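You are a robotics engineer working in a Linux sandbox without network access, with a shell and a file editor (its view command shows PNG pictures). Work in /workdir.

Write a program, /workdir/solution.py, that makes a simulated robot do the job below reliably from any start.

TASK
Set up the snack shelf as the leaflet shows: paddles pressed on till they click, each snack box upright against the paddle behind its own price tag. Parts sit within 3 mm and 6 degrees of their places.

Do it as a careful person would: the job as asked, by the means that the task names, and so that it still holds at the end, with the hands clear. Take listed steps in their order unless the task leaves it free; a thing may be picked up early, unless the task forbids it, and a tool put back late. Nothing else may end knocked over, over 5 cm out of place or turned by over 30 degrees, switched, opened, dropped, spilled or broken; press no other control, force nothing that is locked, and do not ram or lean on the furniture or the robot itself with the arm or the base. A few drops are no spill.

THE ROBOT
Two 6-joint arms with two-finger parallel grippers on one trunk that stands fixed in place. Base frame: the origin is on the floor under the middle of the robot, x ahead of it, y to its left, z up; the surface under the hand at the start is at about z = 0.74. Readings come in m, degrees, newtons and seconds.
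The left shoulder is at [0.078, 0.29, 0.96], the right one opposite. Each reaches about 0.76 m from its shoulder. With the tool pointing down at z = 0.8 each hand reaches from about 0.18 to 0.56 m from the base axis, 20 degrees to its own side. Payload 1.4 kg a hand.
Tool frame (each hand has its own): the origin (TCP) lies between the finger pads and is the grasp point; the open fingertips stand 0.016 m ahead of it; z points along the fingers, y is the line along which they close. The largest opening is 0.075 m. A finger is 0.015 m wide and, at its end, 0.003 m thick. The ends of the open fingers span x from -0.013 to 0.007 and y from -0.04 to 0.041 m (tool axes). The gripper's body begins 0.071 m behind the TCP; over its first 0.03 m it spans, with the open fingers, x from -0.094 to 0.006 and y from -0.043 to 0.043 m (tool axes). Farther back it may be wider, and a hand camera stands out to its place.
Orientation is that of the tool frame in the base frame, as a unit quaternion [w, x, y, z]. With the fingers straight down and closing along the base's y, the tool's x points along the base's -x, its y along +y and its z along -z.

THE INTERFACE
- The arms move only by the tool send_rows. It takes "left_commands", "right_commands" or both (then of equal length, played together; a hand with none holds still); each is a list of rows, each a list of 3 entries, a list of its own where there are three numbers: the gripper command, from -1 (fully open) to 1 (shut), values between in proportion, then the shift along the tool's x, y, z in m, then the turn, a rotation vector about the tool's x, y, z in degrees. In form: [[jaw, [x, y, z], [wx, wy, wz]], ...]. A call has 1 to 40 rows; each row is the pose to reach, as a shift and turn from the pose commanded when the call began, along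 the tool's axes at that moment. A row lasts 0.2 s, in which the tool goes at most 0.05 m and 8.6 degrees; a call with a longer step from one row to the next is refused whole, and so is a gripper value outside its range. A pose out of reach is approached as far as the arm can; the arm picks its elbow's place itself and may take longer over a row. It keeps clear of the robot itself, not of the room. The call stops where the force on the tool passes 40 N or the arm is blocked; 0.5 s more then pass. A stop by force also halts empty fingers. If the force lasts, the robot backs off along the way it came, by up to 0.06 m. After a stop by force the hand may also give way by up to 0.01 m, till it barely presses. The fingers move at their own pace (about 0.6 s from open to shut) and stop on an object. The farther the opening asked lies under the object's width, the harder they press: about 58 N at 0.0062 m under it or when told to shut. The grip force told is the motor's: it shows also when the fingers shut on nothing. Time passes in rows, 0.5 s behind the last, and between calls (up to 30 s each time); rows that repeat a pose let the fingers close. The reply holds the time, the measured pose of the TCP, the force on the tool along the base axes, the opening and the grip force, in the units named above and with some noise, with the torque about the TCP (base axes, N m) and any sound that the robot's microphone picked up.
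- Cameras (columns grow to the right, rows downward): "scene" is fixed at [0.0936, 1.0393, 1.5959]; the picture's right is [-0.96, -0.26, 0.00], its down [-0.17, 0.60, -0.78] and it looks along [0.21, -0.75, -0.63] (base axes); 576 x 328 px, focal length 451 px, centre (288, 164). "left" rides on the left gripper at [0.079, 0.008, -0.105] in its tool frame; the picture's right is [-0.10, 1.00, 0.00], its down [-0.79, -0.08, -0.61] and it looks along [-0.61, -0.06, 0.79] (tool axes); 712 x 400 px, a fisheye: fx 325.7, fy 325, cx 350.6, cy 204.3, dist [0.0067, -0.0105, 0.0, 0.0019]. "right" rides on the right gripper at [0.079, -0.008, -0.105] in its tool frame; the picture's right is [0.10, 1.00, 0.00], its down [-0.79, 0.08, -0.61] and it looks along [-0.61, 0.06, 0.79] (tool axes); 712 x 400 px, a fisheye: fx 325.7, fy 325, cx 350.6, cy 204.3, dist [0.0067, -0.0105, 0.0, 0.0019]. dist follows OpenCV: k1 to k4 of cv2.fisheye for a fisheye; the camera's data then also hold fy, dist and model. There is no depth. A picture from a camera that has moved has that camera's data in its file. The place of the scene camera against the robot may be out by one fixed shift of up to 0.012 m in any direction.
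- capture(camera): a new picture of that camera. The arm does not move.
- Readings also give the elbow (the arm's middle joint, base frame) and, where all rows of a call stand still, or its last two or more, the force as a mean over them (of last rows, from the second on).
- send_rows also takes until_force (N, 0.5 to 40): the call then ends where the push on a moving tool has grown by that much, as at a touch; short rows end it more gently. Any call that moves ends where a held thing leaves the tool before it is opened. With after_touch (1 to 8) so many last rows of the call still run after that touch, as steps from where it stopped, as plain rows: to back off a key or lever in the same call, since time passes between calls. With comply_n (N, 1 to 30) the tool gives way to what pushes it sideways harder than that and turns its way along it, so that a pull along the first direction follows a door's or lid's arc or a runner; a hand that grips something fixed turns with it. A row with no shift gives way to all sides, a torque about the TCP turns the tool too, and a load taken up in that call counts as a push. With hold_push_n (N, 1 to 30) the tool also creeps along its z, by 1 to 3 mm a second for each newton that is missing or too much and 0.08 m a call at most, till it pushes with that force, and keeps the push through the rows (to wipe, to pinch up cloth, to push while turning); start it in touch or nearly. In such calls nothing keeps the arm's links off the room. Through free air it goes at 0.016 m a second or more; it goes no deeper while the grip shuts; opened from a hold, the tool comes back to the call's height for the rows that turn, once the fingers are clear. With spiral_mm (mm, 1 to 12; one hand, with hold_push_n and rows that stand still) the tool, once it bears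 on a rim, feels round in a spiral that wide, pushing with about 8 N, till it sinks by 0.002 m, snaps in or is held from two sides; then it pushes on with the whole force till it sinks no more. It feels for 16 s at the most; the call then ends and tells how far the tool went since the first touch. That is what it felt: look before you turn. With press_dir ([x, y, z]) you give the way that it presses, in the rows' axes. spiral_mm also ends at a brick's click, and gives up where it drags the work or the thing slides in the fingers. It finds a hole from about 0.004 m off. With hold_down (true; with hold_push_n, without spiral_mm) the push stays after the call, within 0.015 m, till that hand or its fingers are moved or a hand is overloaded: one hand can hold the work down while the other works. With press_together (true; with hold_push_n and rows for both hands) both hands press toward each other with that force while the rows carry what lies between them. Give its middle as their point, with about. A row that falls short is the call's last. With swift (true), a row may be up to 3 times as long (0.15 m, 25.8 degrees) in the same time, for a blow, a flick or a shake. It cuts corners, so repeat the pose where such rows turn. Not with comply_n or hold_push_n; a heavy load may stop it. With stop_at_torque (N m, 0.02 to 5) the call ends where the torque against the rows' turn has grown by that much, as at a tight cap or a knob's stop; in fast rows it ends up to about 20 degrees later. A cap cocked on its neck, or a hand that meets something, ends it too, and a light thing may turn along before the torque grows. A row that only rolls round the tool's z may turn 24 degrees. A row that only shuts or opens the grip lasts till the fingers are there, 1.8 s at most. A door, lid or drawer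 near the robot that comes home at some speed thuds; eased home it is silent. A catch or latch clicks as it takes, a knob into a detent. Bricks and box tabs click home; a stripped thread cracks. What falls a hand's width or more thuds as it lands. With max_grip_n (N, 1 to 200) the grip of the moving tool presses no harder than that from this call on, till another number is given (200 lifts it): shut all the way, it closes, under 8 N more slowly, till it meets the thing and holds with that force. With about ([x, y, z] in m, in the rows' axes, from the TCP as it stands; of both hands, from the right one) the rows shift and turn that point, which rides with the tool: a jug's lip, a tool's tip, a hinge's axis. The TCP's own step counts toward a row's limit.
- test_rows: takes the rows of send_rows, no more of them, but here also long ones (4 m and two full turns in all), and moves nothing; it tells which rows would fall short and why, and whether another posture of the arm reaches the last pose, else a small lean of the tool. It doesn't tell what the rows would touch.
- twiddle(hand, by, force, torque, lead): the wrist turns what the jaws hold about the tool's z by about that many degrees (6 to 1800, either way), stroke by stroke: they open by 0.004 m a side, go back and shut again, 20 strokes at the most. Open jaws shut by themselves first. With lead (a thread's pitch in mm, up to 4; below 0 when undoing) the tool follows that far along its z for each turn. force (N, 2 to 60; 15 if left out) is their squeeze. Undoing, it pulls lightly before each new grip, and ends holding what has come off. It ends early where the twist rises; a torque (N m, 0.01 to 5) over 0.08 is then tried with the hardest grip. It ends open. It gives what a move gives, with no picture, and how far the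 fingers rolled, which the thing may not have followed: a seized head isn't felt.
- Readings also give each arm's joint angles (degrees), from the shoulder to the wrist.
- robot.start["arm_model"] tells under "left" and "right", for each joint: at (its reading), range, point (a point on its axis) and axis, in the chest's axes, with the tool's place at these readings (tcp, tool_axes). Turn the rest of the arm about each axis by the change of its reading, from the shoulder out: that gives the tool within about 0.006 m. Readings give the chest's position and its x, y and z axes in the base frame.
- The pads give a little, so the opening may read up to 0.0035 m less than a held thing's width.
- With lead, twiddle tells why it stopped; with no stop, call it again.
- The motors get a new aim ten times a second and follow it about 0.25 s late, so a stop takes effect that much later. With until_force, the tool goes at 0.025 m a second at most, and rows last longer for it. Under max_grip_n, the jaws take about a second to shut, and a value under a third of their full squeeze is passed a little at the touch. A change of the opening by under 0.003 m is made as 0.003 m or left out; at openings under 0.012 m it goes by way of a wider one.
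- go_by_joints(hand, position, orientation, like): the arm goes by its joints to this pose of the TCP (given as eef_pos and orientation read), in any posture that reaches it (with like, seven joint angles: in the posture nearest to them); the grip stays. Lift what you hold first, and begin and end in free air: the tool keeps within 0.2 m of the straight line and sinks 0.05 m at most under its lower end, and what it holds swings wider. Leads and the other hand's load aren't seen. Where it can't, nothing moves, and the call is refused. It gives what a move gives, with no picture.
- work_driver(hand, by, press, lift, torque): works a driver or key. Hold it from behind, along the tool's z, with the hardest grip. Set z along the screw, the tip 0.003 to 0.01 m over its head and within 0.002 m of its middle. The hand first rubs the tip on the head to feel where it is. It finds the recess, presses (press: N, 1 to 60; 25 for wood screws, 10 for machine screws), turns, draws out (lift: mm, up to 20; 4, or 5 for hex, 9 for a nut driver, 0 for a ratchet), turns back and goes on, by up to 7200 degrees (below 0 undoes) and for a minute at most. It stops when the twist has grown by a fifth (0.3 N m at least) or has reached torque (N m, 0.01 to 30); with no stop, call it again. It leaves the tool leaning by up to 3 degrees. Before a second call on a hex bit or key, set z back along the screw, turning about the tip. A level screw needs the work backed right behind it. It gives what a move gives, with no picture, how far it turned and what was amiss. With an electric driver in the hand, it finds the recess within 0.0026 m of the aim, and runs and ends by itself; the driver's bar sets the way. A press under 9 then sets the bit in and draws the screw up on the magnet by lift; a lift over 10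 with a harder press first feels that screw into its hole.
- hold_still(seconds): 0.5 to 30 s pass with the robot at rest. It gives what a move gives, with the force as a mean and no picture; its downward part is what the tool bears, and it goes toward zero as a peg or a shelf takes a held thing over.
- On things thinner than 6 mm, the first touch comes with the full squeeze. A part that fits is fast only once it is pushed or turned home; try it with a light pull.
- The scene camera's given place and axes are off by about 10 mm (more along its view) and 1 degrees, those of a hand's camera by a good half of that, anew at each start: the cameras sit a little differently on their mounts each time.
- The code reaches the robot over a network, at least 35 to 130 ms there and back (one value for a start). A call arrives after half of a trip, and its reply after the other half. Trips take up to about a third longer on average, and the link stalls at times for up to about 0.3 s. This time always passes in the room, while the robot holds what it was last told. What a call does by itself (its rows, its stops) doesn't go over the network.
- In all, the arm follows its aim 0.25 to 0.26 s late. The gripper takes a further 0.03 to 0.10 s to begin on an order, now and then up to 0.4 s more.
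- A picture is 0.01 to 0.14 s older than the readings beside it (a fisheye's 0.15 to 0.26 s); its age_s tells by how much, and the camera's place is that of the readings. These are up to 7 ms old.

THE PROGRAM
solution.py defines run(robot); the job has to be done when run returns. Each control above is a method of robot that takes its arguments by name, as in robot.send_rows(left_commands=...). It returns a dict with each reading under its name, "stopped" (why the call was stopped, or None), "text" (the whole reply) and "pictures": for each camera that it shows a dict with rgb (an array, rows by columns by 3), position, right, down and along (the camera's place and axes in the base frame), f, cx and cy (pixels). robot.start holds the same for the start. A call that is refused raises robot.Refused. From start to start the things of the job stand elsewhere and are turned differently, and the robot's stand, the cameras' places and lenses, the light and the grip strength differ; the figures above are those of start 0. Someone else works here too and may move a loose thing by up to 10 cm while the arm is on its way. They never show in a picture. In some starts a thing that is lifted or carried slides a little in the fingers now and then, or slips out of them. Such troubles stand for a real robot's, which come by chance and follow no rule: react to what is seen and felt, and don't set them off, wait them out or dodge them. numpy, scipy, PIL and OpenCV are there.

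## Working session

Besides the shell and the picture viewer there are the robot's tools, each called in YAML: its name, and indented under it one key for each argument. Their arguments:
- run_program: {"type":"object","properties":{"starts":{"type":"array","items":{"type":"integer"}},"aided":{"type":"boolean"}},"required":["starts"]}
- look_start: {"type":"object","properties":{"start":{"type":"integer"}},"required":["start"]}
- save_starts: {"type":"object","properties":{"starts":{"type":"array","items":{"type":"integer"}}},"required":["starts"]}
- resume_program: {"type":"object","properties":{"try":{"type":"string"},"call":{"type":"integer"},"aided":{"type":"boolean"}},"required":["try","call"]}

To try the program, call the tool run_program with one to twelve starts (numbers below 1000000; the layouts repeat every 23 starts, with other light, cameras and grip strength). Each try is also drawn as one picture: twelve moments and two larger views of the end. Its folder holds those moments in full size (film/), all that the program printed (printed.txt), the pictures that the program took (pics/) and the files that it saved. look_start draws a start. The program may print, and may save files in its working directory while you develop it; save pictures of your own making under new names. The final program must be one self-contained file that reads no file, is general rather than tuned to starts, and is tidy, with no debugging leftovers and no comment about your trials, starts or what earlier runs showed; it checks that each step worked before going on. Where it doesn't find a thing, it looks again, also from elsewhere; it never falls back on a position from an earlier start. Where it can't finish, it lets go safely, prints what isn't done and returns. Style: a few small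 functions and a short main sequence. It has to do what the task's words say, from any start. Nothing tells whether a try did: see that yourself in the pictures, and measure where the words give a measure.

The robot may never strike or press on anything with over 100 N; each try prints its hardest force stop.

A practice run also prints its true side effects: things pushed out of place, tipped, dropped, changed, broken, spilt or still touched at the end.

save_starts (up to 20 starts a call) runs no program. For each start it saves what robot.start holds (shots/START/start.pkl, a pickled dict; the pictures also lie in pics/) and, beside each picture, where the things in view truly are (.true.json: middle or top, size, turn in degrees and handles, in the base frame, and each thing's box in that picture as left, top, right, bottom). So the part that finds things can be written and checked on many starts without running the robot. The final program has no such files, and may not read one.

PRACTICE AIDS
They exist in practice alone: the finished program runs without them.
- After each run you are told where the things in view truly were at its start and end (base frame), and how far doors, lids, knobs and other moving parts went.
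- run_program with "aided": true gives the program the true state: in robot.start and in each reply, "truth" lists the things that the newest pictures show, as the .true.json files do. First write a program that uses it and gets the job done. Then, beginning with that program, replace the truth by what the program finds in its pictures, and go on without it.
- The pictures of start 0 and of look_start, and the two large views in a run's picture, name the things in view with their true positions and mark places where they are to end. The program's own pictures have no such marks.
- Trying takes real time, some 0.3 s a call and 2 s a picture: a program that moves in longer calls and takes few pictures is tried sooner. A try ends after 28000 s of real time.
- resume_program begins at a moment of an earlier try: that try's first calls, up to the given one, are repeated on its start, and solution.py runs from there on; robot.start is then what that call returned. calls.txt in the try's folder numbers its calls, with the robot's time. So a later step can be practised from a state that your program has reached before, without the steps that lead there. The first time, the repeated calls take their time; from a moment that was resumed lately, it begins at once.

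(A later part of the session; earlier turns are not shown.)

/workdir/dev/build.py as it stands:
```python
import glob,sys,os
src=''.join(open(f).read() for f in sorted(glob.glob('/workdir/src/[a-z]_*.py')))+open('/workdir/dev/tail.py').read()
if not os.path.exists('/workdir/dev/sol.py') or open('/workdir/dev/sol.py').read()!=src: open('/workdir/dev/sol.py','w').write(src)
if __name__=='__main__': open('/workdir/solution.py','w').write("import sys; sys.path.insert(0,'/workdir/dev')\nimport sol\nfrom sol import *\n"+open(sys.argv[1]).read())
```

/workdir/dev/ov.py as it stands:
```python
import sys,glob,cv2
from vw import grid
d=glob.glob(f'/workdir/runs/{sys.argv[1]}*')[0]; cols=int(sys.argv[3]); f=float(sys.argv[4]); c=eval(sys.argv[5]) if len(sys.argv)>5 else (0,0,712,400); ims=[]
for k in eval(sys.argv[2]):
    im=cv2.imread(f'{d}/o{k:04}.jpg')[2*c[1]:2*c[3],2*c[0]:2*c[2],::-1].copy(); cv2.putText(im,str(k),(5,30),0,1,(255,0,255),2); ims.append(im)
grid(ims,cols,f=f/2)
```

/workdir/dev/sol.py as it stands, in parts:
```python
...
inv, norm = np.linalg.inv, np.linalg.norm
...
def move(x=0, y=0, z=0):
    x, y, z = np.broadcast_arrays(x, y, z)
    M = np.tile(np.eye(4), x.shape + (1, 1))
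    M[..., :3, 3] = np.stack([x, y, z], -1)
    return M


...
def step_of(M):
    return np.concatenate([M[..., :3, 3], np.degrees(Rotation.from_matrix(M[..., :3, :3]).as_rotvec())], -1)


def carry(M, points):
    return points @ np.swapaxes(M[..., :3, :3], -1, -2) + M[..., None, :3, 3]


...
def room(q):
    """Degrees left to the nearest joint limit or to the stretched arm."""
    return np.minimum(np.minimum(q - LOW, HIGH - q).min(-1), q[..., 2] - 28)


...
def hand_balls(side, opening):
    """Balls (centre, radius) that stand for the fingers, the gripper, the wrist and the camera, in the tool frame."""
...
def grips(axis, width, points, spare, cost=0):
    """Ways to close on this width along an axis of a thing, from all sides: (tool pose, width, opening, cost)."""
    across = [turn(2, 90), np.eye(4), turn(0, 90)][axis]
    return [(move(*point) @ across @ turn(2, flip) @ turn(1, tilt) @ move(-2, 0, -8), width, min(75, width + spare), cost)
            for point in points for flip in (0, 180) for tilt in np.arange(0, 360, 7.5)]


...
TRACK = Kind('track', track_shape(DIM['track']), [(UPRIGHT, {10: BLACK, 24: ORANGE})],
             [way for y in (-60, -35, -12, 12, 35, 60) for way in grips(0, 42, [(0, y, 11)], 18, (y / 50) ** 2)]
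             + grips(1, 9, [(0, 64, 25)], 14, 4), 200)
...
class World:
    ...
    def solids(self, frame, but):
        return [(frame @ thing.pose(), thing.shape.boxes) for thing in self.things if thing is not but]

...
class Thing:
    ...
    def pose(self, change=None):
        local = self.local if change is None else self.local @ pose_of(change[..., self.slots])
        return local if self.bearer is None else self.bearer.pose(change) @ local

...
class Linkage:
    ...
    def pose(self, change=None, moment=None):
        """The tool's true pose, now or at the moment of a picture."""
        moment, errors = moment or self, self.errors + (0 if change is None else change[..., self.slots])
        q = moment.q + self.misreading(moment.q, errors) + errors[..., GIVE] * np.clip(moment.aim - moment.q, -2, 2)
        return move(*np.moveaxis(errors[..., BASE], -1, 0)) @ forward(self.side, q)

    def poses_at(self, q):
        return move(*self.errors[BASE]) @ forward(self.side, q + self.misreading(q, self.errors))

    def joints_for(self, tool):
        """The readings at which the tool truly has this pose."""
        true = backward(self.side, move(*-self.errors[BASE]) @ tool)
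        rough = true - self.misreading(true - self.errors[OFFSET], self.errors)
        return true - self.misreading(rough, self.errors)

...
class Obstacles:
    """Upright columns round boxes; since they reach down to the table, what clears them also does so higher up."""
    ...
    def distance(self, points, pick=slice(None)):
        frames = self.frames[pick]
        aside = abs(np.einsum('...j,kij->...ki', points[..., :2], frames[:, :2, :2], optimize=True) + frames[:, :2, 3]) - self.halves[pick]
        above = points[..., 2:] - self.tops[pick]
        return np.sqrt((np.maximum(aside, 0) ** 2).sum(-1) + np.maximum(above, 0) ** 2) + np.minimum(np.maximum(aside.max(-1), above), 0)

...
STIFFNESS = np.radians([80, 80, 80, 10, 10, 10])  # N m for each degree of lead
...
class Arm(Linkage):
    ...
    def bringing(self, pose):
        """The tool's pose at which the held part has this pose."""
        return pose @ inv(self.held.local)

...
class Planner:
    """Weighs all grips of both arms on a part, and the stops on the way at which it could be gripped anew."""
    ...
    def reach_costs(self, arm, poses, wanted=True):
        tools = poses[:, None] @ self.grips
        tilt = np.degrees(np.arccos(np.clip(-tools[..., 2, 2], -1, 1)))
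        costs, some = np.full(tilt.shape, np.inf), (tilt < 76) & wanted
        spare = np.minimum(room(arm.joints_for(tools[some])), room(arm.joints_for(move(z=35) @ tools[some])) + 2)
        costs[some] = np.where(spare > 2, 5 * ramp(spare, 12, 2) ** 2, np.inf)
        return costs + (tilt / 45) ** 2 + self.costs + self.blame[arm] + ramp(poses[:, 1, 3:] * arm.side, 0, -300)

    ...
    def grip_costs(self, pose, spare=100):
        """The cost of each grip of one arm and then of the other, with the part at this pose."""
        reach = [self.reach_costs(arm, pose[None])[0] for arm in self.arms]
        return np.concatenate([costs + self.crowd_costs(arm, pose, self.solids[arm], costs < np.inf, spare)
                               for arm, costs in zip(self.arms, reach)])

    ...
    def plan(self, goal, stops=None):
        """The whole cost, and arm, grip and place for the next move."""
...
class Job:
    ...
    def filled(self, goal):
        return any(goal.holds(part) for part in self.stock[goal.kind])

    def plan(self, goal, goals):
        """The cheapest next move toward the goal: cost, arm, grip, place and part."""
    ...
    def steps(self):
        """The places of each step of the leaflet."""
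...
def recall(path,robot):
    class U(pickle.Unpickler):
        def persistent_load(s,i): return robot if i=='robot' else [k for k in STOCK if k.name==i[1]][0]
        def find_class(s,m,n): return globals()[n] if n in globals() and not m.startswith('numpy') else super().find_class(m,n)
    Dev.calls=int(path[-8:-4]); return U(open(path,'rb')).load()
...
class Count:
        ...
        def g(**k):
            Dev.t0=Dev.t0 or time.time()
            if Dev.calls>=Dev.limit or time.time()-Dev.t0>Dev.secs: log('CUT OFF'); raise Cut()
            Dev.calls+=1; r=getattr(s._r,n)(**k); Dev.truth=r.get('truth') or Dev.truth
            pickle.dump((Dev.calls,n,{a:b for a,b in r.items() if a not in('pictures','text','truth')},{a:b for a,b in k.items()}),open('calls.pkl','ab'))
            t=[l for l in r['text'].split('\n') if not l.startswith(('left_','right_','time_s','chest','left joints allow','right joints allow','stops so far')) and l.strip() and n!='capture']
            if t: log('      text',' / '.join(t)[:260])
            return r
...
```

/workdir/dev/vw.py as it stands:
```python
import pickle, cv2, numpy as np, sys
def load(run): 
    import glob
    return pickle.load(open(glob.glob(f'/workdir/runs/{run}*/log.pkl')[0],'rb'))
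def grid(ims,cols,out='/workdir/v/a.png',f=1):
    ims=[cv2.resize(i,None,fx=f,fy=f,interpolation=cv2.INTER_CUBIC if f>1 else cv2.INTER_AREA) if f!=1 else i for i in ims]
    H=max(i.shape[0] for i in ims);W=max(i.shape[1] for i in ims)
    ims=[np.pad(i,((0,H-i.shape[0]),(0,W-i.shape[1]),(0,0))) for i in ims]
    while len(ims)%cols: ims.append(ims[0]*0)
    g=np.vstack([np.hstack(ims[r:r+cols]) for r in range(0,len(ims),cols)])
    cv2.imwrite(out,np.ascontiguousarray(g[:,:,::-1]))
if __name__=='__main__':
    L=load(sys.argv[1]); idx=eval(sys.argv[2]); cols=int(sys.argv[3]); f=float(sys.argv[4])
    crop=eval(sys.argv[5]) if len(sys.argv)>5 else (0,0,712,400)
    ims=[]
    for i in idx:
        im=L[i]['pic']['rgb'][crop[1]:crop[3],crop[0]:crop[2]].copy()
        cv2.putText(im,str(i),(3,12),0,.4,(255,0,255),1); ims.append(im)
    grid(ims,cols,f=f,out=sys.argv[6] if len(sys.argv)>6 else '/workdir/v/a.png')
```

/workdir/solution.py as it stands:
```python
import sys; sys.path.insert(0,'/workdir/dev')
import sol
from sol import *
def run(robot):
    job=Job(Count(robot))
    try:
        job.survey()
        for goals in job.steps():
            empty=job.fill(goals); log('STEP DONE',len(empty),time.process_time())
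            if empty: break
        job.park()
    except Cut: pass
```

View /workdir/v/a.png

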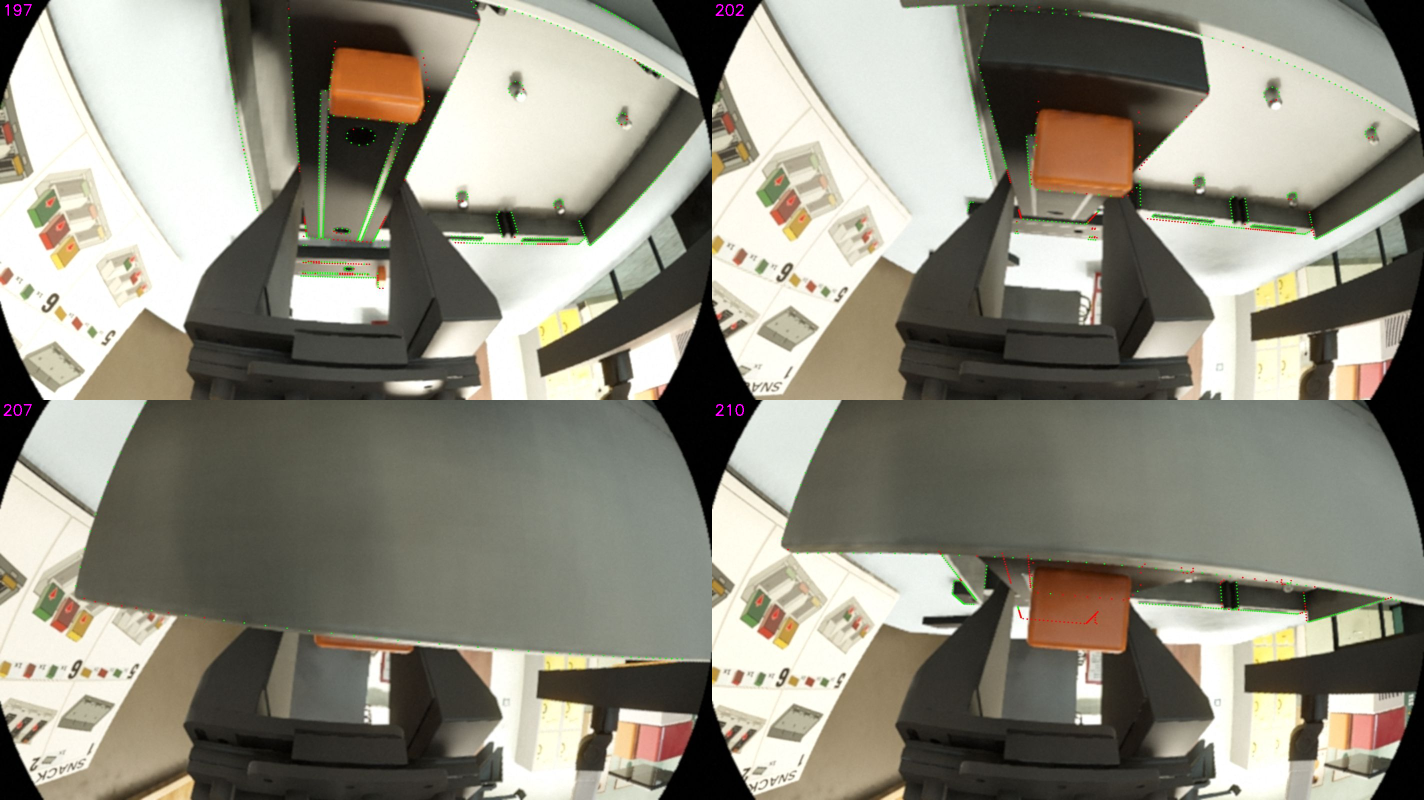

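```bash
cd /workdir; cat > /tmp/t.py <<'E'
import build
from sol import *
class R: start=None; Refused=Exception
for c in (113,159,177,195):
    job,=recall(f'/workdir/runs/029_start11/c{c:04}.pkl',R())
    arm=job.arms[1]; part=arm.held; goals=job.steps()[0]
    goal=min(goals,key=lambda g:norm(g.pose()[:2,3]-[529,-132]))
    P_=Planner(job.arms,part,job.failures)
    like=norm(step_of(part.local@TRACK.grips),axis=1).argmin()
    for i in (like,-1):
        tool=goal.pose()@P_.grips[i]; q=arm.joints_for(tool)
        ob=Obstacles(P_.solids[arm]+[(goal.pose(),part.shape.boxes)])
        b=hand_balls(arm.side,51); pts=carry(tool,b[:,:3]); d=ob.distance(pts).min(1)-b[:,3]
        print(c,i,'grip',P_.grips[i][:3,3],'tilt',round(np.degrees(np.arccos(-tool[2,2]))),q,room(q).round(1),room(arm.joints_for(move(z=35)@tool)).round(1),'clear',d.min().round(1),b[d.argmin()], P_.reach_costs(arm,goal.pose()[None])[0][i].round(1), P_.grip_costs(goal.pose(),9)[len(P_.grips)+i%len(P_.grips)].round(1))
E
dev/py /tmp/t.py
```

```text
113 360 grip [-0. 10. 19.] tilt 1 [ 23.7  68.2  44.6  61.   87.4 -59.5] 16.6 12.5 clear 1.4 [  7.  -28.5  16.    0. ] 0.1 5.7
113 -1 grip [-0.1  9.8 17.4] tilt 1 [ 23.4  68.4  44.4  61.   86.6 -59.6] 16.4 12.4 clear -0.5 [  7.  -28.5  16.    0. ] 0.1 inf
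159 262 grip [  0.  -11.9  19.2] tilt 16 [ 21.4  61.   58.4  47.3  74.4 -60.9] 30.4 27.2 clear 0.6 [  7.  -28.5  16.    0. ] 0.2 7.9
159 -1 grip [ -0.2 -11.7  18. ] tilt 16 [ 21.1  61.3  58.2  47.4  73.7 -60.8] 30.2 27.1 clear -0.8 [  7.  -28.5  16.    0. ] 0.2 inf
177 262 grip [  0.  -11.9  19.2] tilt 16 [ 21.4  61.   58.5  47.2  74.5 -60.9] 30.5 27.3 clear 0.7 [  7.  -28.5  16.    0. ] 0.2 7.7
177 -1 grip [ -0.1 -13.1  18.7] tilt 16 [ 21.4  61.4  57.7  47.9  74.1 -61.3] 29.7 26.4 clear 0.0 [  7.  -28.5  16.    0. ] 0.2 inf
195 262 grip [  0.  -11.9  19.2] tilt 16 [ 21.4  61.2  58.3  47.4  74.7 -60.7] 30.3 27.0 clear 0.9 [  7.  -28.5  16.    0. ] 0.2 7.1
195 -1 grip [-0.2 -9.7 19.4] tilt 16 [ 21.1  61.2  58.1  47.7  74.6 -60.3] 30.1 26.8 clear 0.9 [  7.  -28.5  16.    0. ] 5.2 12.0
```

```bash
cd /workdir; f() { ./lg $1 $2 $3 "CHECKP|moved|hover|STOCK|ERR|n0 " | awk '/fit/{sub(/^\[[0-9]*\] fit /,""); if ($0 !~ /shelf/) printf " (%s)", $0; next}{printf "\n%s",$0}' | cut -c1-220; }; f 029_start1 182 236;  echo; echo; f 029_start11 624 683
```

```text
 (track 0.99 n266 s0.1) (track 0.72 n334 s0.8)
[182] released [ 0. 0.4 -0. -0.1 -0. 0. ]
[182] STEP DONE 0 57.17
[182] PLAN paddle 7.7 right 54 to [580.5 154.4 25.5] (paddle 1.00 n50 s3.2) (paddle 0.95 n76 s0.6)
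[189] grip [ 0.2 -1.1 -0.6 -0.2 -0.3 -0.2] 52.9 51.1 (paddle 0.72 n80 s0.8)
[191] PLAN paddle 6.2 right False to [580.5 154.3 25.5] (track 0.76 n21 s0.6) (track 0.39 n22 s0.3) (track 0.79 n28 s1.1) (paddle 0.81 n80 s1.1)
[194] above [ 4.7 -1.6 -15.2 -0.9 -0.9 0.2] (track 0.69 n52 s0.5) (track 0.68 n23 s2.1) (track 0.65 n55 s0.4) (paddle 0.72 n80 s0.7)
[197] above [-1.8 -0.1 1.8 0.1 0.2 0.1]
[198] above [ 3.1 0.4 -4.9 -0.3 -0.3 0.1]
[199] above [ 0.1 -0.2 -1.2 -0. -0.1 0.1]
[200] sunk [-0.8 0.6 16. 1.5 0.5 -1.3] [ 1.7 17.5] (track 0.37 n57 s0.3) (track 0.40 n24 s1.0) (track 0.58 n45 s0.4) (paddle 0.78 n80 s0.2)
[201] seen [-0.6 0.3 15.4 1.5 0.4 -1.2] [ 1.3 15.8] (track 0.75 n20 s0.7) (track 0.59 n20 s1.3) (track 0.72 n34 s1.6) (paddle 0.76 n80 s0.2) (track 0.55 n45 s1.6) (track 0.63 n21 s0.4) (track 0.72 n43 s0.8) (paddle 0.80 
[207] above [ 1. -1.8 -0.5 -0. -0.1 -0.1]
[208] above [ 1. -0.3 0.2 -0.1 -0. 0.1]
[209] sunk [-1.7 4.4 17. 2. 1.5 -1.3] [ 5.6 18.8] (track 0.49 n56 s1.1) (track 0.44 n23 s1.9) (track 0.58 n42 s0.6) (paddle 0.78 n80 s0.4)
[210] seen [-0.7 4.4 17.5 2.1 1.4 -1.7] [ 5.4 18.3] (track 0.46 n39 s0.7) (track 0.55 n23 s0.8) (track 0.72 n37 s0.6) (paddle 0.84 n80 s1.1) (track 0.70 n75 s0.6) (track 0.52 n21 s1.9) (track 0.65 n58 s0.8) (paddle 0.69 
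[216] sunk [ 0.9 0. 17.8 1.5 -0.8 -1.2] [ 1.8 19.3] (track 0.71 n69 s1.2) (track 0.49 n24 s0.2) (track 0.74 n79 s1.0) (paddle 0.90 n80 s0.6)
[217] seen [ 0.5 -0.6 16. -0.4 -0.9 -0.4] [ 0.8 16.5] (track 0.66 n33 s0.6) (track 0.65 n22 s1.7) (track 0.68 n41 s0.5) (paddle 0.82 n80 s0.3) (track 0.63 n64 s0.9) (track 0.46 n21 s0.9) (track 0.68 n51 s0.3) (paddle 0.8
[223] above [-0.3 0.2 0.4 0. 0.2 -0.1]
[224] sunk [-0.4 -0.4 15.7 1.6 0.3 -1.7] [ 2.3 17.2] (track 0.57 n56 s1.0) (track 0.59 n27 s1.0) (track 0.68 n60 s0.5) (paddle 0.68 n80 s0.1)
[225] seen [-1.1 -0.5 16.2 1.6 0.4 -1.5] [ 1.8 16.6]
[226] PLAN paddle 16.0 right False to [360. 40. 0.] (track 0.58 n24 s0.2) (paddle 0.66 n80 s1.0) (paddle 0.62 n80 s0.7)
[231] sunk [ 0.6 4.9 1.2 1.1 0.1 -0.6] [5.2 5.5] (paddle 0.67 n79 s0.7)
[232] seen [ 0.8 5. 1.3 1.3 0.1 -0.8] [5.5 1.7] (track 0.59 n25 s0.4) (paddle 0.92 n66 s1.2)
[236] released [ 0.9 5.4 0. -0. 0. -0.8]
[236] PLAN paddle 1.5 left 54 to [582.2 154.1 25.3]


 (paddle 0.58 n27 s0.4) (paddle 0.98 n92 s0.8)
[624] released [ 1.1 0.6 0. -0. 0. -1.5]
[624] PLAN paddle 1.7 right 54 to [ 519.7 -192.4 24.3] (paddle 0.90 n87 s1.3) (paddle 0.87 n102 s1.8)
[630] grip [-0.3 0.2 -0.2 -0.2 0.1 -0.4] 53.1 59.0 (paddle 0.85 n80 s0.9)
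[632] PLAN paddle 2.2 right False to [ 519.7 -192.2 24.5] (paddle 0.39 n105 s3.4) (track 0.81 n87 s3.2) (track 0.41 n63 s0.9) (paddle 0.33 n81 s0.3)
[636] above [ 0.2 -1. 3.4 -0.3 -0. 0.1] (paddle 0.39 n91 s1.4) (track 1.00 n71 s1.6) (track 0.42 n70 s0.3) (paddle 0.38 n81 s0.4)
[639] above [ 1.6 0.3 -0.7 -0.1 -0.3 -0.3]
[640] above [ 0.3 -0.2 -0.7 0. -0. 0. ]
[641] sunk [ 2.2 1. 11.5 1.7 0.4 0.1] [ 2.2 13.1] (paddle 0.41 n95 s0.9) (track 0.97 n63 s1.8) (track 0.65 n81 s0.5) (paddle 0.38 n67 s0.9)
[642] seen [ 5.5 0. 11.4 1.8 0.3 -1.1] [ 5.6 12. ] (paddle 0.36 n75 s4.7) (divider 0.55 n31 s0.8) (track 0.57 n35 s0.4) (paddle 0.28 n80 s1.1)
[646] above [ 1.9 1.6 -5.1 0.5 -0.7 -0.1] (paddle 0.38 n105 s4.1) (track 0.25 n63 s4.2) (track 0.50 n87 s1.2) (paddle 0.48 n63 s1.0)
[649] above [ 1.9 1.3 -3.6 1.2 -0.4 0. ]
[650] above [ 4.4 2. -3.9 0.4 -1. 0.1]
[651] above [ 3.1 2.5 -3.9 0.2 -0.7 -0.1]
[652] sunk [ 3.1 2. 17.5 1.8 0.7 0.1] [ 2.9 19.2] (paddle 0.33 n101 s0.9) (track 0.93 n61 s2.0) (track 0.45 n82 s1.1) (paddle 0.40 n80 s0.5)
[653] seen [ 5.2 2.5 16.8 2.1 0.3 0.2] [ 5.2 17.6] (paddle 0.39 n101 s4.6) (track 0.80 n90 s1.1) (paddle 0.40 n81 s0.7)
[657] above [-21.2 -10.6 -19.7 -3.1 5.8 0.1]
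[658] text stopped in row 8 (right hand): the force on the tool passed its limit at 40 N (the readings are from after the stop); the commanded pose is now the measured one
[659] above [-22.9 -11. -24.7 -3.7 5.7 0.5]
[660] text stopped in row 6 (right hand): the force on the tool passed its limit at 40 N (the readings are from after the stop); the commanded pose is now the measured one
[661] text stopped (right hand): the force on the tool passed its limit at 40 N (the readings are from after the stop); the commanded pose is now the measured one
[661] above [-28.8 -13. -27. -4. 6.4 0.9] (paddle 0.43 n104 s1.9) (track 0.70 n96 s0.9) (paddle 0.40 n79 s1.3)
[664] above [-17.3 -5.6 0.9 -2.8 5.3 -0.3]
[665] above [-22.1 -4.2 -8.9 -2.1 5.6 -0.1]
[666] above [-14.8 -4.8 0.2 -1.7 5.2 0.2]
[667] text stopped in row 14 (right hand): the force on the tool passed its limit at 40 N (the readings are from after the stop); the commanded pose is now the measured one
[668] sunk [-26.5 -8.7 16.4 -1.9 6.9 0.2] [27.6 19.6] (paddle 0.36 n103 s2.1) (track 0.61 n103 s1.3) (paddle 0.50 n79 s1.3)
[669] seen [-26.9 -9. 17.1 -2.1 7.1 0.3] [29.4 19.2] (paddle 0.28 n92 s1.3) (track 0.74 n115 s1.4) (paddle 0.52 n80 s0.9)
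[673] above [-25.9 -11.7 -9.8 -3.8 7.5 0.1]
[674] above [-14. -5.1 -24.6 -1.9 4.8 0.1]
[675] above [-17.6 -8. -19.8 -2.7 5.6 -0.1] (paddle 0.47 n103 s2.3) (track 0.60 n103 s1.0) (paddle 0.40 n79 s0.6)
[678] above [-22. -11.1 0.4 -2.4 6.4 0.4]
[679] above [ -7.6 -13.9 -16.5 -2.4 3.2 0.9]
[680] above [-28. -6.3 -5.5 -2.2 6.8 0.6]
[681] sunk [-27.7 -6. 16.6 -1.6 7.2 0.7] [30.9 19.5] (paddle 0.43 n102 s2.2) (track 0.61 n102 s0.8) (paddle 0.46 n78 s1.1)
[682] seen [-26.9 -5.9 16.4 -1.7 7.1 0.8] [28.7 18.4]
[683] PLAN paddle 20.1 right False to [ 400. -320. 0.]
```

```bash
cd /workdir; ls runs/029_start1/o0{19,20,21,22}* runs/029_start11/o06[345]* | xargs -n1 basename | tr '\n' ' '; dev/py ov.py 029_start1 "[193,196,201,215]" 2 1.0; cp v/a.png v/b.png; dev/py ov.py 029_start11 "[634,638,642,648]" 2 1.0
```

```text
o0191.jpg o0193.jpg o0196.jpg o0201.jpg o0204.jpg o0206.jpg o0210.jpg o0213.jpg o0215.jpg o0217.jpg o0220.jpg o0222.jpg o0225.jpg o0228.jpg o0632.jpg o0635.jpg o0638.jpg o0642.jpg o0645.jpg o0648.jpg o0653.jpg o0656.jpg [ WARN:0@0.008] global loadsave.cpp:275 findDecoder imread_('/workdir/runs/029_start11/o0634.jpg'): can't open/read file: check file path/integrity
Traceback (most recent call last):
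  File "/workdir/dev/ov.py", line 5, in <module>
    im=cv2.imread(f'{d}/o{k:04}.jpg')[2*c[1]:2*c[3],2*c[0]:2*c[2],::-1].copy(); cv2.putText(im,str(k),(5,30),0,1,(255,0,255),2); ims.append(im)
       ~~~~~~~~~~~~~~~~~~~~~~~~~~~~~~^^^^^^^^^^^^^^^^^^^^^^^^^^^^^^^^^^
TypeError: 'NoneType' object is not subscriptable
```

View /workdir/v/b.png

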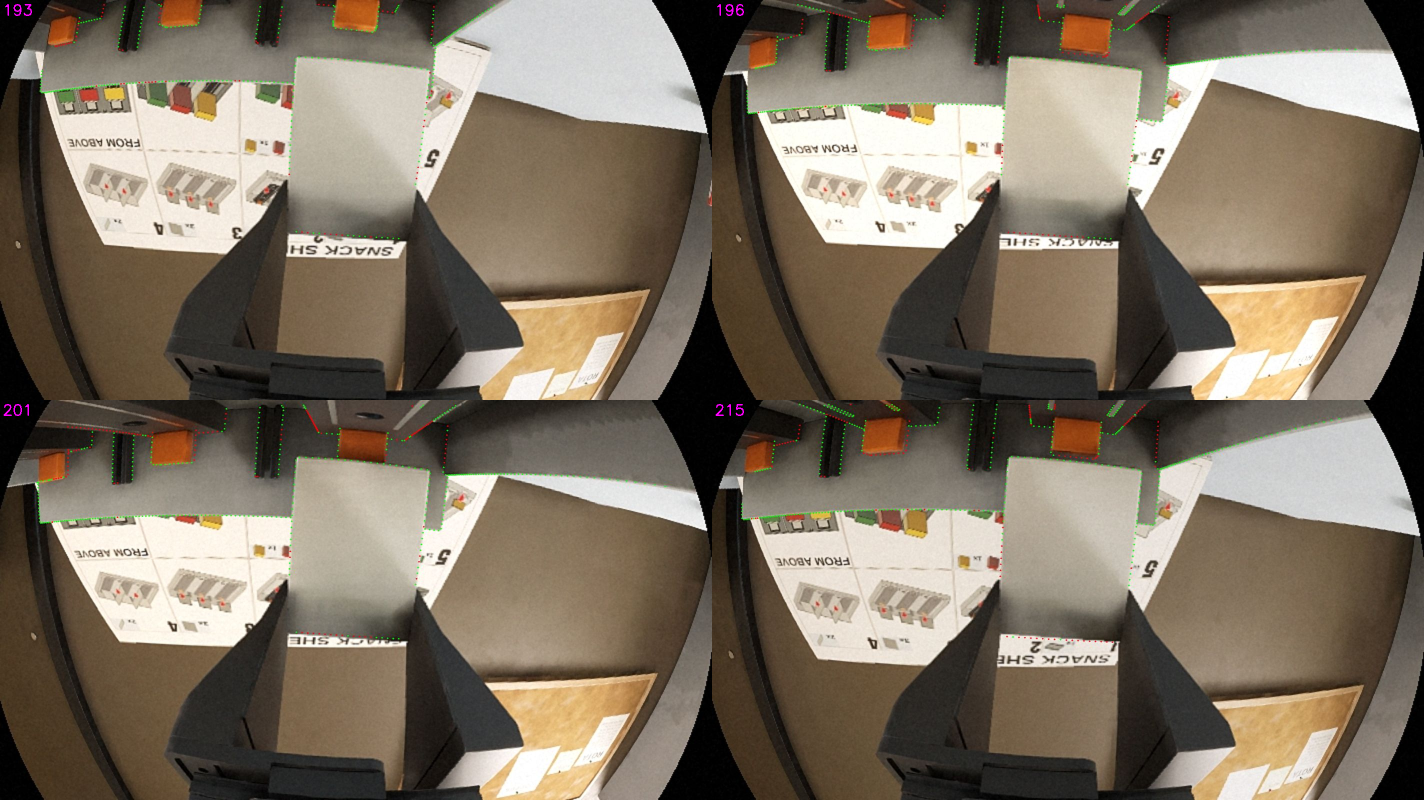

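View /workdir/v/a.png

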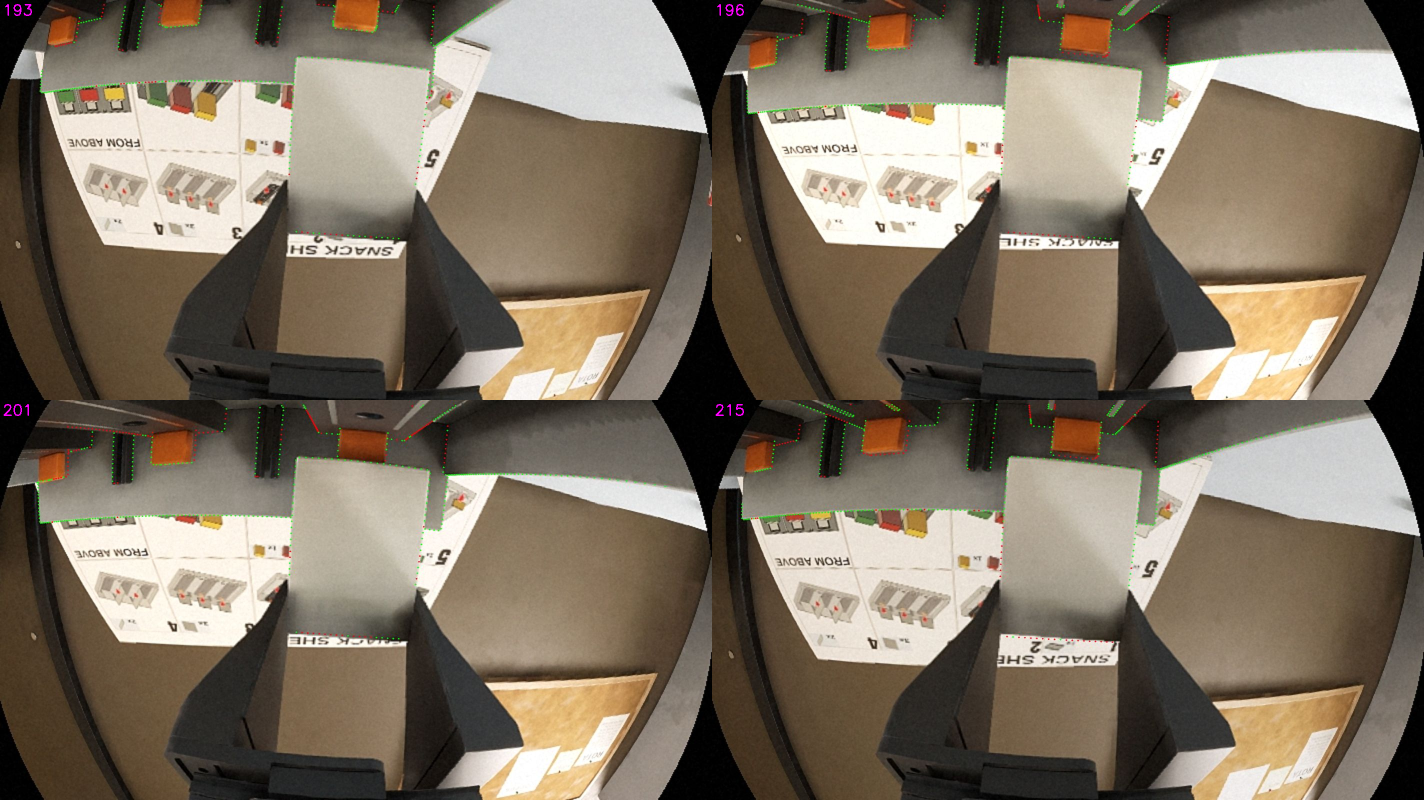

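```bash
cd /workdir; f() { ./lg $1 $2 $3 "CHECKP|moved|hover|STOCK|ERR|fit" | cut -c1-120; }; f 029_start1 236 338 | grep -v above;  echo; f 029_start3 258 380 | grep -v above; echo;  f 029_start7 174 318 | grep -E "PLAN.*False|sunk"; dev/py ov.py 029_start11 "[635,638,642,648]" 2 1.0
```

```text
[236] released [ 0.9 5.4 0. -0. 0. -0.8]
[236] PLAN paddle 1.5 left 54 to [582.2 154.1 25.3]
[243] grip [-0.9 0.3 0.8 0.2 -0.1 0.2] 52.9 50.9
[245] PLAN paddle 1.3 left False to [582.3 153.7 25.3]
[250] sunk [0.8 0.7 4.5 0.4 0.3 0.1] [1.1 5.7]
[251] seen [0.3 0.8 3. 0.4 0.4 0.1] [0.9 3.2]
[254] text heard: snap
[258] released [-0.3 0.7 0.3 -0.2 -0. -0. ]
[258] PLAN paddle 4.1 right 54 to [582.6 64.1 25.5]
[265] grip [-2.8 -0.7 0.2 -0.4 -0.3 -0. ] 53.1 50.8
[267] PLAN paddle 3.4 right False to [582.5 64. 25.5]
[274] sunk [-1.5 0.8 16.8 1. 0.1 -0.3] [ 1.8 18. ]
[275] seen [-1.1 0.8 16.6 0.9 0. -0.3] [ 1.5 16.8]
[282] sunk [-3.8 7.4 17.7 2.2 1. -0.3] [ 8.5 19.4]
[283] seen [-3.5 8. 17.9 2.3 1. -0.4] [ 9. 18.7]
[290] sunk [-3.5 7.6 18.1 2.5 1. -0.5] [ 9.2 19.9]
[291] seen [-3.1 8.5 17.9 2.6 1. -0.5] [ 9.4 18.7]
[297] sunk [-5.5 8.2 17.6 2.5 1.2 -0.6] [ 8.9 19.5]
[298] seen [-5.7 9. 18. 2.5 1.2 -0.7] [11. 18.9]
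[299] PLAN paddle 12.0 right False to [581.6 65.8 25.5]
[307] sunk [-0.3 -0.4 5.1 0.4 0.3 -0.1] [0.5 6.2]
[308] seen [ 0. 0.2 4.7 0.4 0.2 -0.2] [0.3 4.9]
[311] text heard: snap
[315] released [0.3 0.5 0.4 0.1 0.1 0.1]
[315] PLAN paddle 3.0 right 54 to [583.1 -26.1 25.6]
[321] grip [-0.9 -2. 0.4 -0.1 -0.1 -0.1] 53.1 51.5
[323] PLAN paddle 2.3 right False to [583.1 -26.1 25.6]
[330] sunk [-0.9 0.6 3.2 0.4 0.2 -0.3] [1.3 4.4]
[331] seen [ 0. 0.5 2.5 0.2 0. -0.6] [0.8 2.6]
[334] text heard: snap
[338] released [ 0.2 0.7 0.1 0.3 -0. -0.1]
[338] STEP DONE 0 81.04
[338] PLAN divider 4.0 right 3 to [519.3 108.3 12.3]

[258] released [-0.6 -0.8 -0.1 0.3 -0.2 -0.1]
[258] STEP DONE 0 79.8
[258] PLAN paddle 3.6 right 54 to [595.1 31.2 25.9]
[264] grip [-0.9 -2.9 0.5 -0.2 -0.5 0. ] 52.9 56.7
[266] PLAN paddle 2.8 right False to [595.1 31.2 25.9]
[275] sunk [-0.8 -0.1 15.5 0.9 -0.4 -0.3] [ 0.8 16.8]
[276] seen [ 0. 1.3 15.8 1.2 -0.4 -0.4] [ 1.5 16.1]
[284] sunk [ 0.1 1.2 15.9 1.2 -0.4 -0.6] [ 1.1 17.2]
[285] seen [-0. 0.6 16. 0.5 -0.2 -0.8] [ 1.1 16.2]
[293] sunk [-4.5 6.5 17.1 2.3 0.9 -0.9] [ 7.5 18.8]
[294] seen [-4.5 7.2 18.2 6.3 1. -1. ] [ 9.1 19.9]
[301] sunk [-4.8 6.4 16.8 2.2 0.8 -0.6] [ 8.6 18.6]
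[302] seen [-4.4 7.3 17.6 2.4 1. -0.7] [ 9. 18.3]
[303] PLAN paddle 10.8 right False to [593.8 32.7 26.4]
[310] sunk [-4. 6.5 16.6 2.1 0.7 -0.4] [ 8. 18.3]
[311] seen [-6.1 6.9 17.1 2.2 1. 0.6] [ 9.4 17.9]
[317] sunk [-4.3 6.6 17.3 2.3 0.8 -0.4] [ 8.5 19.1]
[318] seen [-3.6 6.2 18.1 4.1 0.4 -1.6] [ 8.1 19.1]
[327] sunk [-0.9 -1.5 2.4 -0.1 0.1 -0.3] [2.2 3.5]
[328] seen [-0.4 1.7 2.4 4.8 0.3 0.6] [2.1 3.5]
[330] text heard: snap
[334] released [ 0. 0. 0.1 0.2 -0.1 0.3]
[334] PLAN paddle 2.2 right 54 to [586.7 -57.8 25.7]
[340] grip [ 0. 0.5 -0.1 -0.3 -0.2 -0.1] 52.9 56.9
[342] PLAN paddle 1.9 right False to [586.8 -57.8 25.7]
[351] sunk [-1. 1.7 2.5 0.3 -0.1 -0.2] [2.1 3.6]
[352] seen [-0.7 1.8 2.2 0.2 -0.2 -0.6] [2.3 2.3]
[354] text heard: snap
[358] released [0.1 0.2 0.3 0. 0.1 0.1]
[358] PLAN paddle 2.4 right 54 to [ 579.4 -146.4 25.2]
[364] grip [-1.5 -3.2 -0.7 0.5 -0.3 -0.4] 53.3 56.4
[366] PLAN paddle 2.1 right False to [ 580.2 -146.7 25.6]
[372] sunk [-0.2 -0.1 2.5 0.2 -0.2 -0.3] [0.4 3.6]
[373] seen [-0.2 0.1 2.5 0.3 -0.1 -0.4] [0.4 2.6]
[376] text heard: snap
[380] released [ 0. 0.2 0.2 -0. 0.3 -0.1]
[380] STEP DONE 0 99.45
[380] PLAN divider 2.3 right 3 to [528.4 -9.1 12. ]

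[183] PLAN paddle 1.1 left False to [541.6 189.8 25.8]
[188] sunk [0.6 0.5 2.2 0.2 0.1 0.1] [0.8 3.3]
[205] PLAN paddle 27.6 right False to [352.5 -98.8 13. ]
[210] sunk [ 1.4 1.1 -2.7 0. -0.2 0. ] [3.2 5.1]
[223] PLAN paddle 13.7 right False to [280. 0. 0.]
[229] sunk [-1.2 2. -0.1 0.1 -0. -0.3] [2.5 3.9]
[243] PLAN paddle 1.5 left False to [522.4 9.7 25.8]
[249] sunk [ 0.8 1.2 2.6 0.3 -0. 0.2] [1.6 3.7]
[266] PLAN paddle 25.9 right False to [352.5 -98.8 13. ]
[272] sunk [-5. -0.1 -2.7 -0.1 -0.6 -0.7] [6.6 4.5]
[285] PLAN paddle 10.0 right False to [240. 0. 0.]
[290] sunk [-4.6 0.5 -1.1 0.1 0.7 -0.2] [4.7 3.2]
[304] PLAN paddle 1.3 left False to [531.4 99.5 25.6]
[311] sunk [ 0.5 0. 2.8 0.3 -0.1 0.1] [0.5 3.8]
```

View /workdir/v/a.png

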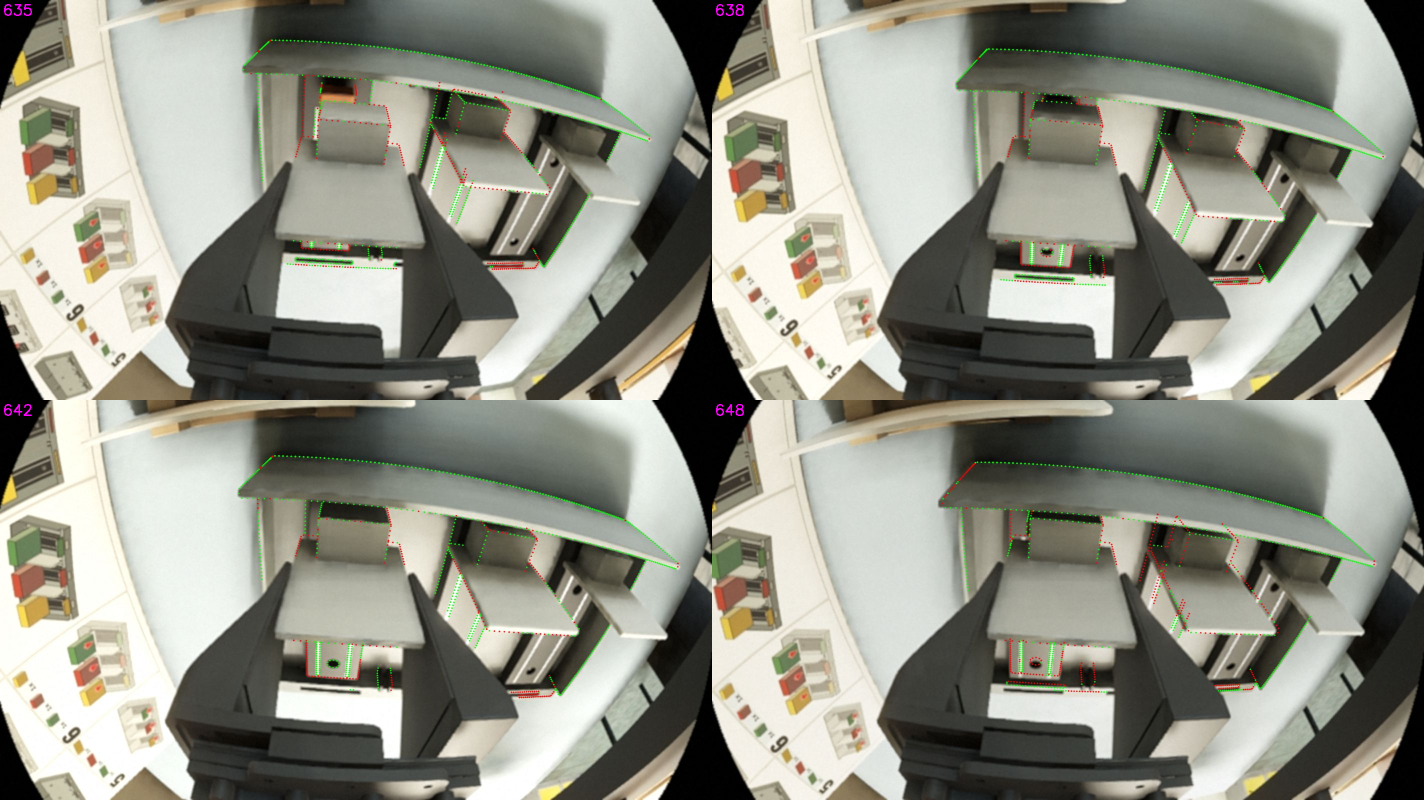

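```bash
cd /workdir; ./lg 029_start11 643 668 "CHECKP|fit" | cut -c1-130; cat > /tmp/t.py <<'E'
import build
from sol import *
class R: start=None; Refused=Exception
for run,c in (('1',191),('1',267),('3',266),('3',342),('11',632),('7',183)):
    job,=recall(f'/workdir/runs/029_start{run}/c{c:04}.pkl',R())
    arm=[a for a in job.arms if a.held][0]; goals=job.steps()[1]
    cost,_,_,place,_=min((job.plan(g,goals) for g in goals if not job.filled(g)),key=lambda p:p[0])
    tool=arm.bringing(place.pose(move(z=16))); q=arm.joints_for(tool); pt=place.pose(move(0,3,16))[:3,3]
    J=(carry(arm.poses_at(q+np.eye(6)*.01)@inv(tool),pt[None])[:,0]-carry(arm.poses_at(q)@inv(tool),pt[None])[0]).T*100
    C=J@np.diag(np.degrees(1/STIFFNESS)/1000)@J.T; Rm=place.pose()[:3,:3]; C=Rm.T@C@Rm
    print(run,c,q,'tilt',round(np.degrees(np.arccos(-tool[2,2]))),'C',C.ravel(),'drift',(C[:2,2]/C[2,2]*10),'cond',np.diag(C[:2,:2]-np.outer(C[:2,2],C[:2,2])/C[2,2]))
E
dev/py /tmp/t.py
```

```text
[643] moved [ 0.8 -4.4 3.3 0.7 1.8 3.4] [ 1. -1. -1. 1. 1. 1.] 42.27 [1.2, -0.7, -3.7]
[644] moved [-0.8 4.9 -3.1 1.5 -3.8 -1.9] [-1. -1. 1. -1. -1. -1.] 39.53 [15.1, 6.9, 0.0]
[646] moved [-0.2 5.8 1.2 0.8 1.3 1.2] [ 1. -1. 1. -1. 1. 1.] 39.22 [16.1, 3.9, 1.3]
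[646] above [ 1.9 1.6 -5.1 0.5 -0.7 -0.1]
[647] moved [ 0.4 0.3 10.6 -3.4 1.6 2.1] [ 1. 1. 1. -1. 1. 1.] 45.73 [-9.5, -4.1, -0.3]
[649] moved [ 3.6 9.7 -9.1 8.3 8.9 3. ] [ 1. 1. 1. -1. 1. 1.] 39.31 [13.2, 4.0, 6.6]
[649] above [ 1.9 1.3 -3.6 1.2 -0.4 0. ]
[650] moved [-0. 0.8 8.1 1.6 -0.4 -1.4] [ 1. 1. 1. -1. 1. 1.] 39.31 [-10.2, -4.9, -0.4]
[650] above [ 4.4 2. -3.9 0.4 -1. 0.1]
[651] moved [-1.8 -0.8 10.8 -2.5 -1.7 -1.1] [ 1. 1. 1. -1. 1. 1.] 39.31 [-10.4, -4.6, -0.6]
[651] above [ 3.1 2.5 -3.9 0.2 -0.7 -0.1]
[652] moved [ 7.1 -13.2 -13.3 28.1 18.8 6.1] [ 1. 1. 1. -1. 1. 1.] 44.48 [10.0, 4.7, 11.0]
[652] sunk [ 3.1 2. 17.5 1.8 0.7 0.1] [ 2.9 19.2]
[653] seen [ 5.2 2.5 16.8 2.1 0.3 0.2] [ 5.2 17.6]
[654] moved [ 0.8 -5.4 0.3 -20.9 1.1 1.3] [ 1. 1. -1. 1. 1. 1.] 36.34 [-14.5, -6.2, -3.3]
[655] moved [ 1.8 19.8 -8.5 -72.2 -4.3 -1.5] [-1. 1. 1. -1. -1. -1.] 30.64 [4.2, 1.6, -1.8]
[657] moved [ -0.7 19.7 -5.9 -79.1 -2.5 -1.9] [ 1. 1. 1. -1. 1. 1.] 30.0 [7.0, 1.1, -2.0]
[657] above [-21.2 -10.6 -19.7 -3.1 5.8 0.1]
[658] text stopped in row 8 (right hand): the force on the tool passed its limit at 40 N (the readings are from after the stop); t
[659] moved [ -3.8 16.5 10.4 -94.3 -9.3 -8.5] [0. 0. 0. 0. 0. 0.] 30.0 [9.0, 3.3, -0.9]
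[659] above [-22.9 -11. -24.7 -3.7 5.7 0.5]
[660] text stopped in row 6 (right hand): the force on the tool passed its limit at 40 N (the readings are from after the stop); t
[661] text stopped (right hand): the force on the tool passed its limit at 40 N (the readings are from after the stop); the comman
[661] moved [ -4.4 26. -2. -99.5 -9.2 -13.3] [0. 0. 0. 0. 0. 0.] 30.0 [15.2, 4.9, -0.7]
[661] above [-28.8 -13. -27. -4. 6.4 0.9]
[662] moved [ -2. -7.3 2.6 -71. 3.1 -0.1] [ 1. 1. 1. -1. 1. 1.] 30.0 [-15.8, -6.0, -2.5]
[664] moved [ -3.8 -9.7 8.6 -59.3 -2.2 -1.1] [ 1. 1. 1. -1. 1. 1.] 30.0 [-10.0, -4.9, -1.0]
[664] above [-17.3 -5.6 0.9 -2.8 5.3 -0.3]
[665] moved [ -4. 10.4 -7.1 -62.5 5.7 -3.5] [ 1. 1. 1. -1. 1. 1.] 30.0 [4.4, 0.0, 0.4]
[665] above [-22.1 -4.2 -8.9 -2.1 5.6 -0.1]
[666] moved [ 0.7 -10. 12.4 -56.4 6.9 -2.4] [ 1. 1. 1. -1. 1. 1.] 30.0 [-7.1, -3.7, -0.7]
[666] above [-14.8 -4.8 0.2 -1.7 5.2 0.2]
[667] text stopped in row 14 (right hand): the force on the tool passed its limit at 40 N (the readings are from after the stop); 
[668] moved [ 1.1 -22.8 4.2 -52.1 13.1 -2.5] [0. 0. 0. 0. 0. 0.] 30.0 [-8.5, -3.8, 0.2]
[668] sunk [-26.5 -8.7 16.4 -1.9 6.9 0.2] [27.6 19.6]
1 191 [ 35.5  45.   99.  -24.9 123.2  14.6] tilt 67 C [10.6 -0.2 -3.2 -0.2  5.2  5.9 -3.2  5.9 10. ] drift [-3.2  5.9] cond [9.6 1.7]
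1 267 [ 32.3  51.2  74.5  16.2 113.1  22.7] tilt 45 C [10.1 -0.3 -2.5 -0.3  7.4  5.7 -2.5  5.7  8. ] drift [-3.1  7.1] cond [9.3 3.3]
3 266 [ 37.   65.8  45.1  32.5 118.3  34.8] tilt 45 C [10.5  0.4 -2.8  0.4  7.1  4.9 -2.8  4.9  8.4] drift [-3.3  5.9] cond [9.6 4.2]
3 342 [ 18.1  48.2  69.2  35.3 101.1  22.5] tilt 30 C [10.  -0.8 -1.6 -0.8 10.   5.1 -1.6  5.1  6. ] drift [-2.6  8.6] cond [9.6 5.6]
11 632 [ 20.   59.7  48.   67.1  87.6 -62.7] tilt 1 C [ 9.6  1.1 -1.5  1.1  8.2  0.4 -1.5  0.4  3.5] drift [-4.2  1.1] cond [9.  8.2]
7 183 [12.4 59.9 47.8 67.  90.5  7.7] tilt 7 C [7.8 0.2 0.3 0.2 9.8 2.  0.3 2.  3.7] drift [0.7 5.4] cond [7.8 8.7]
```

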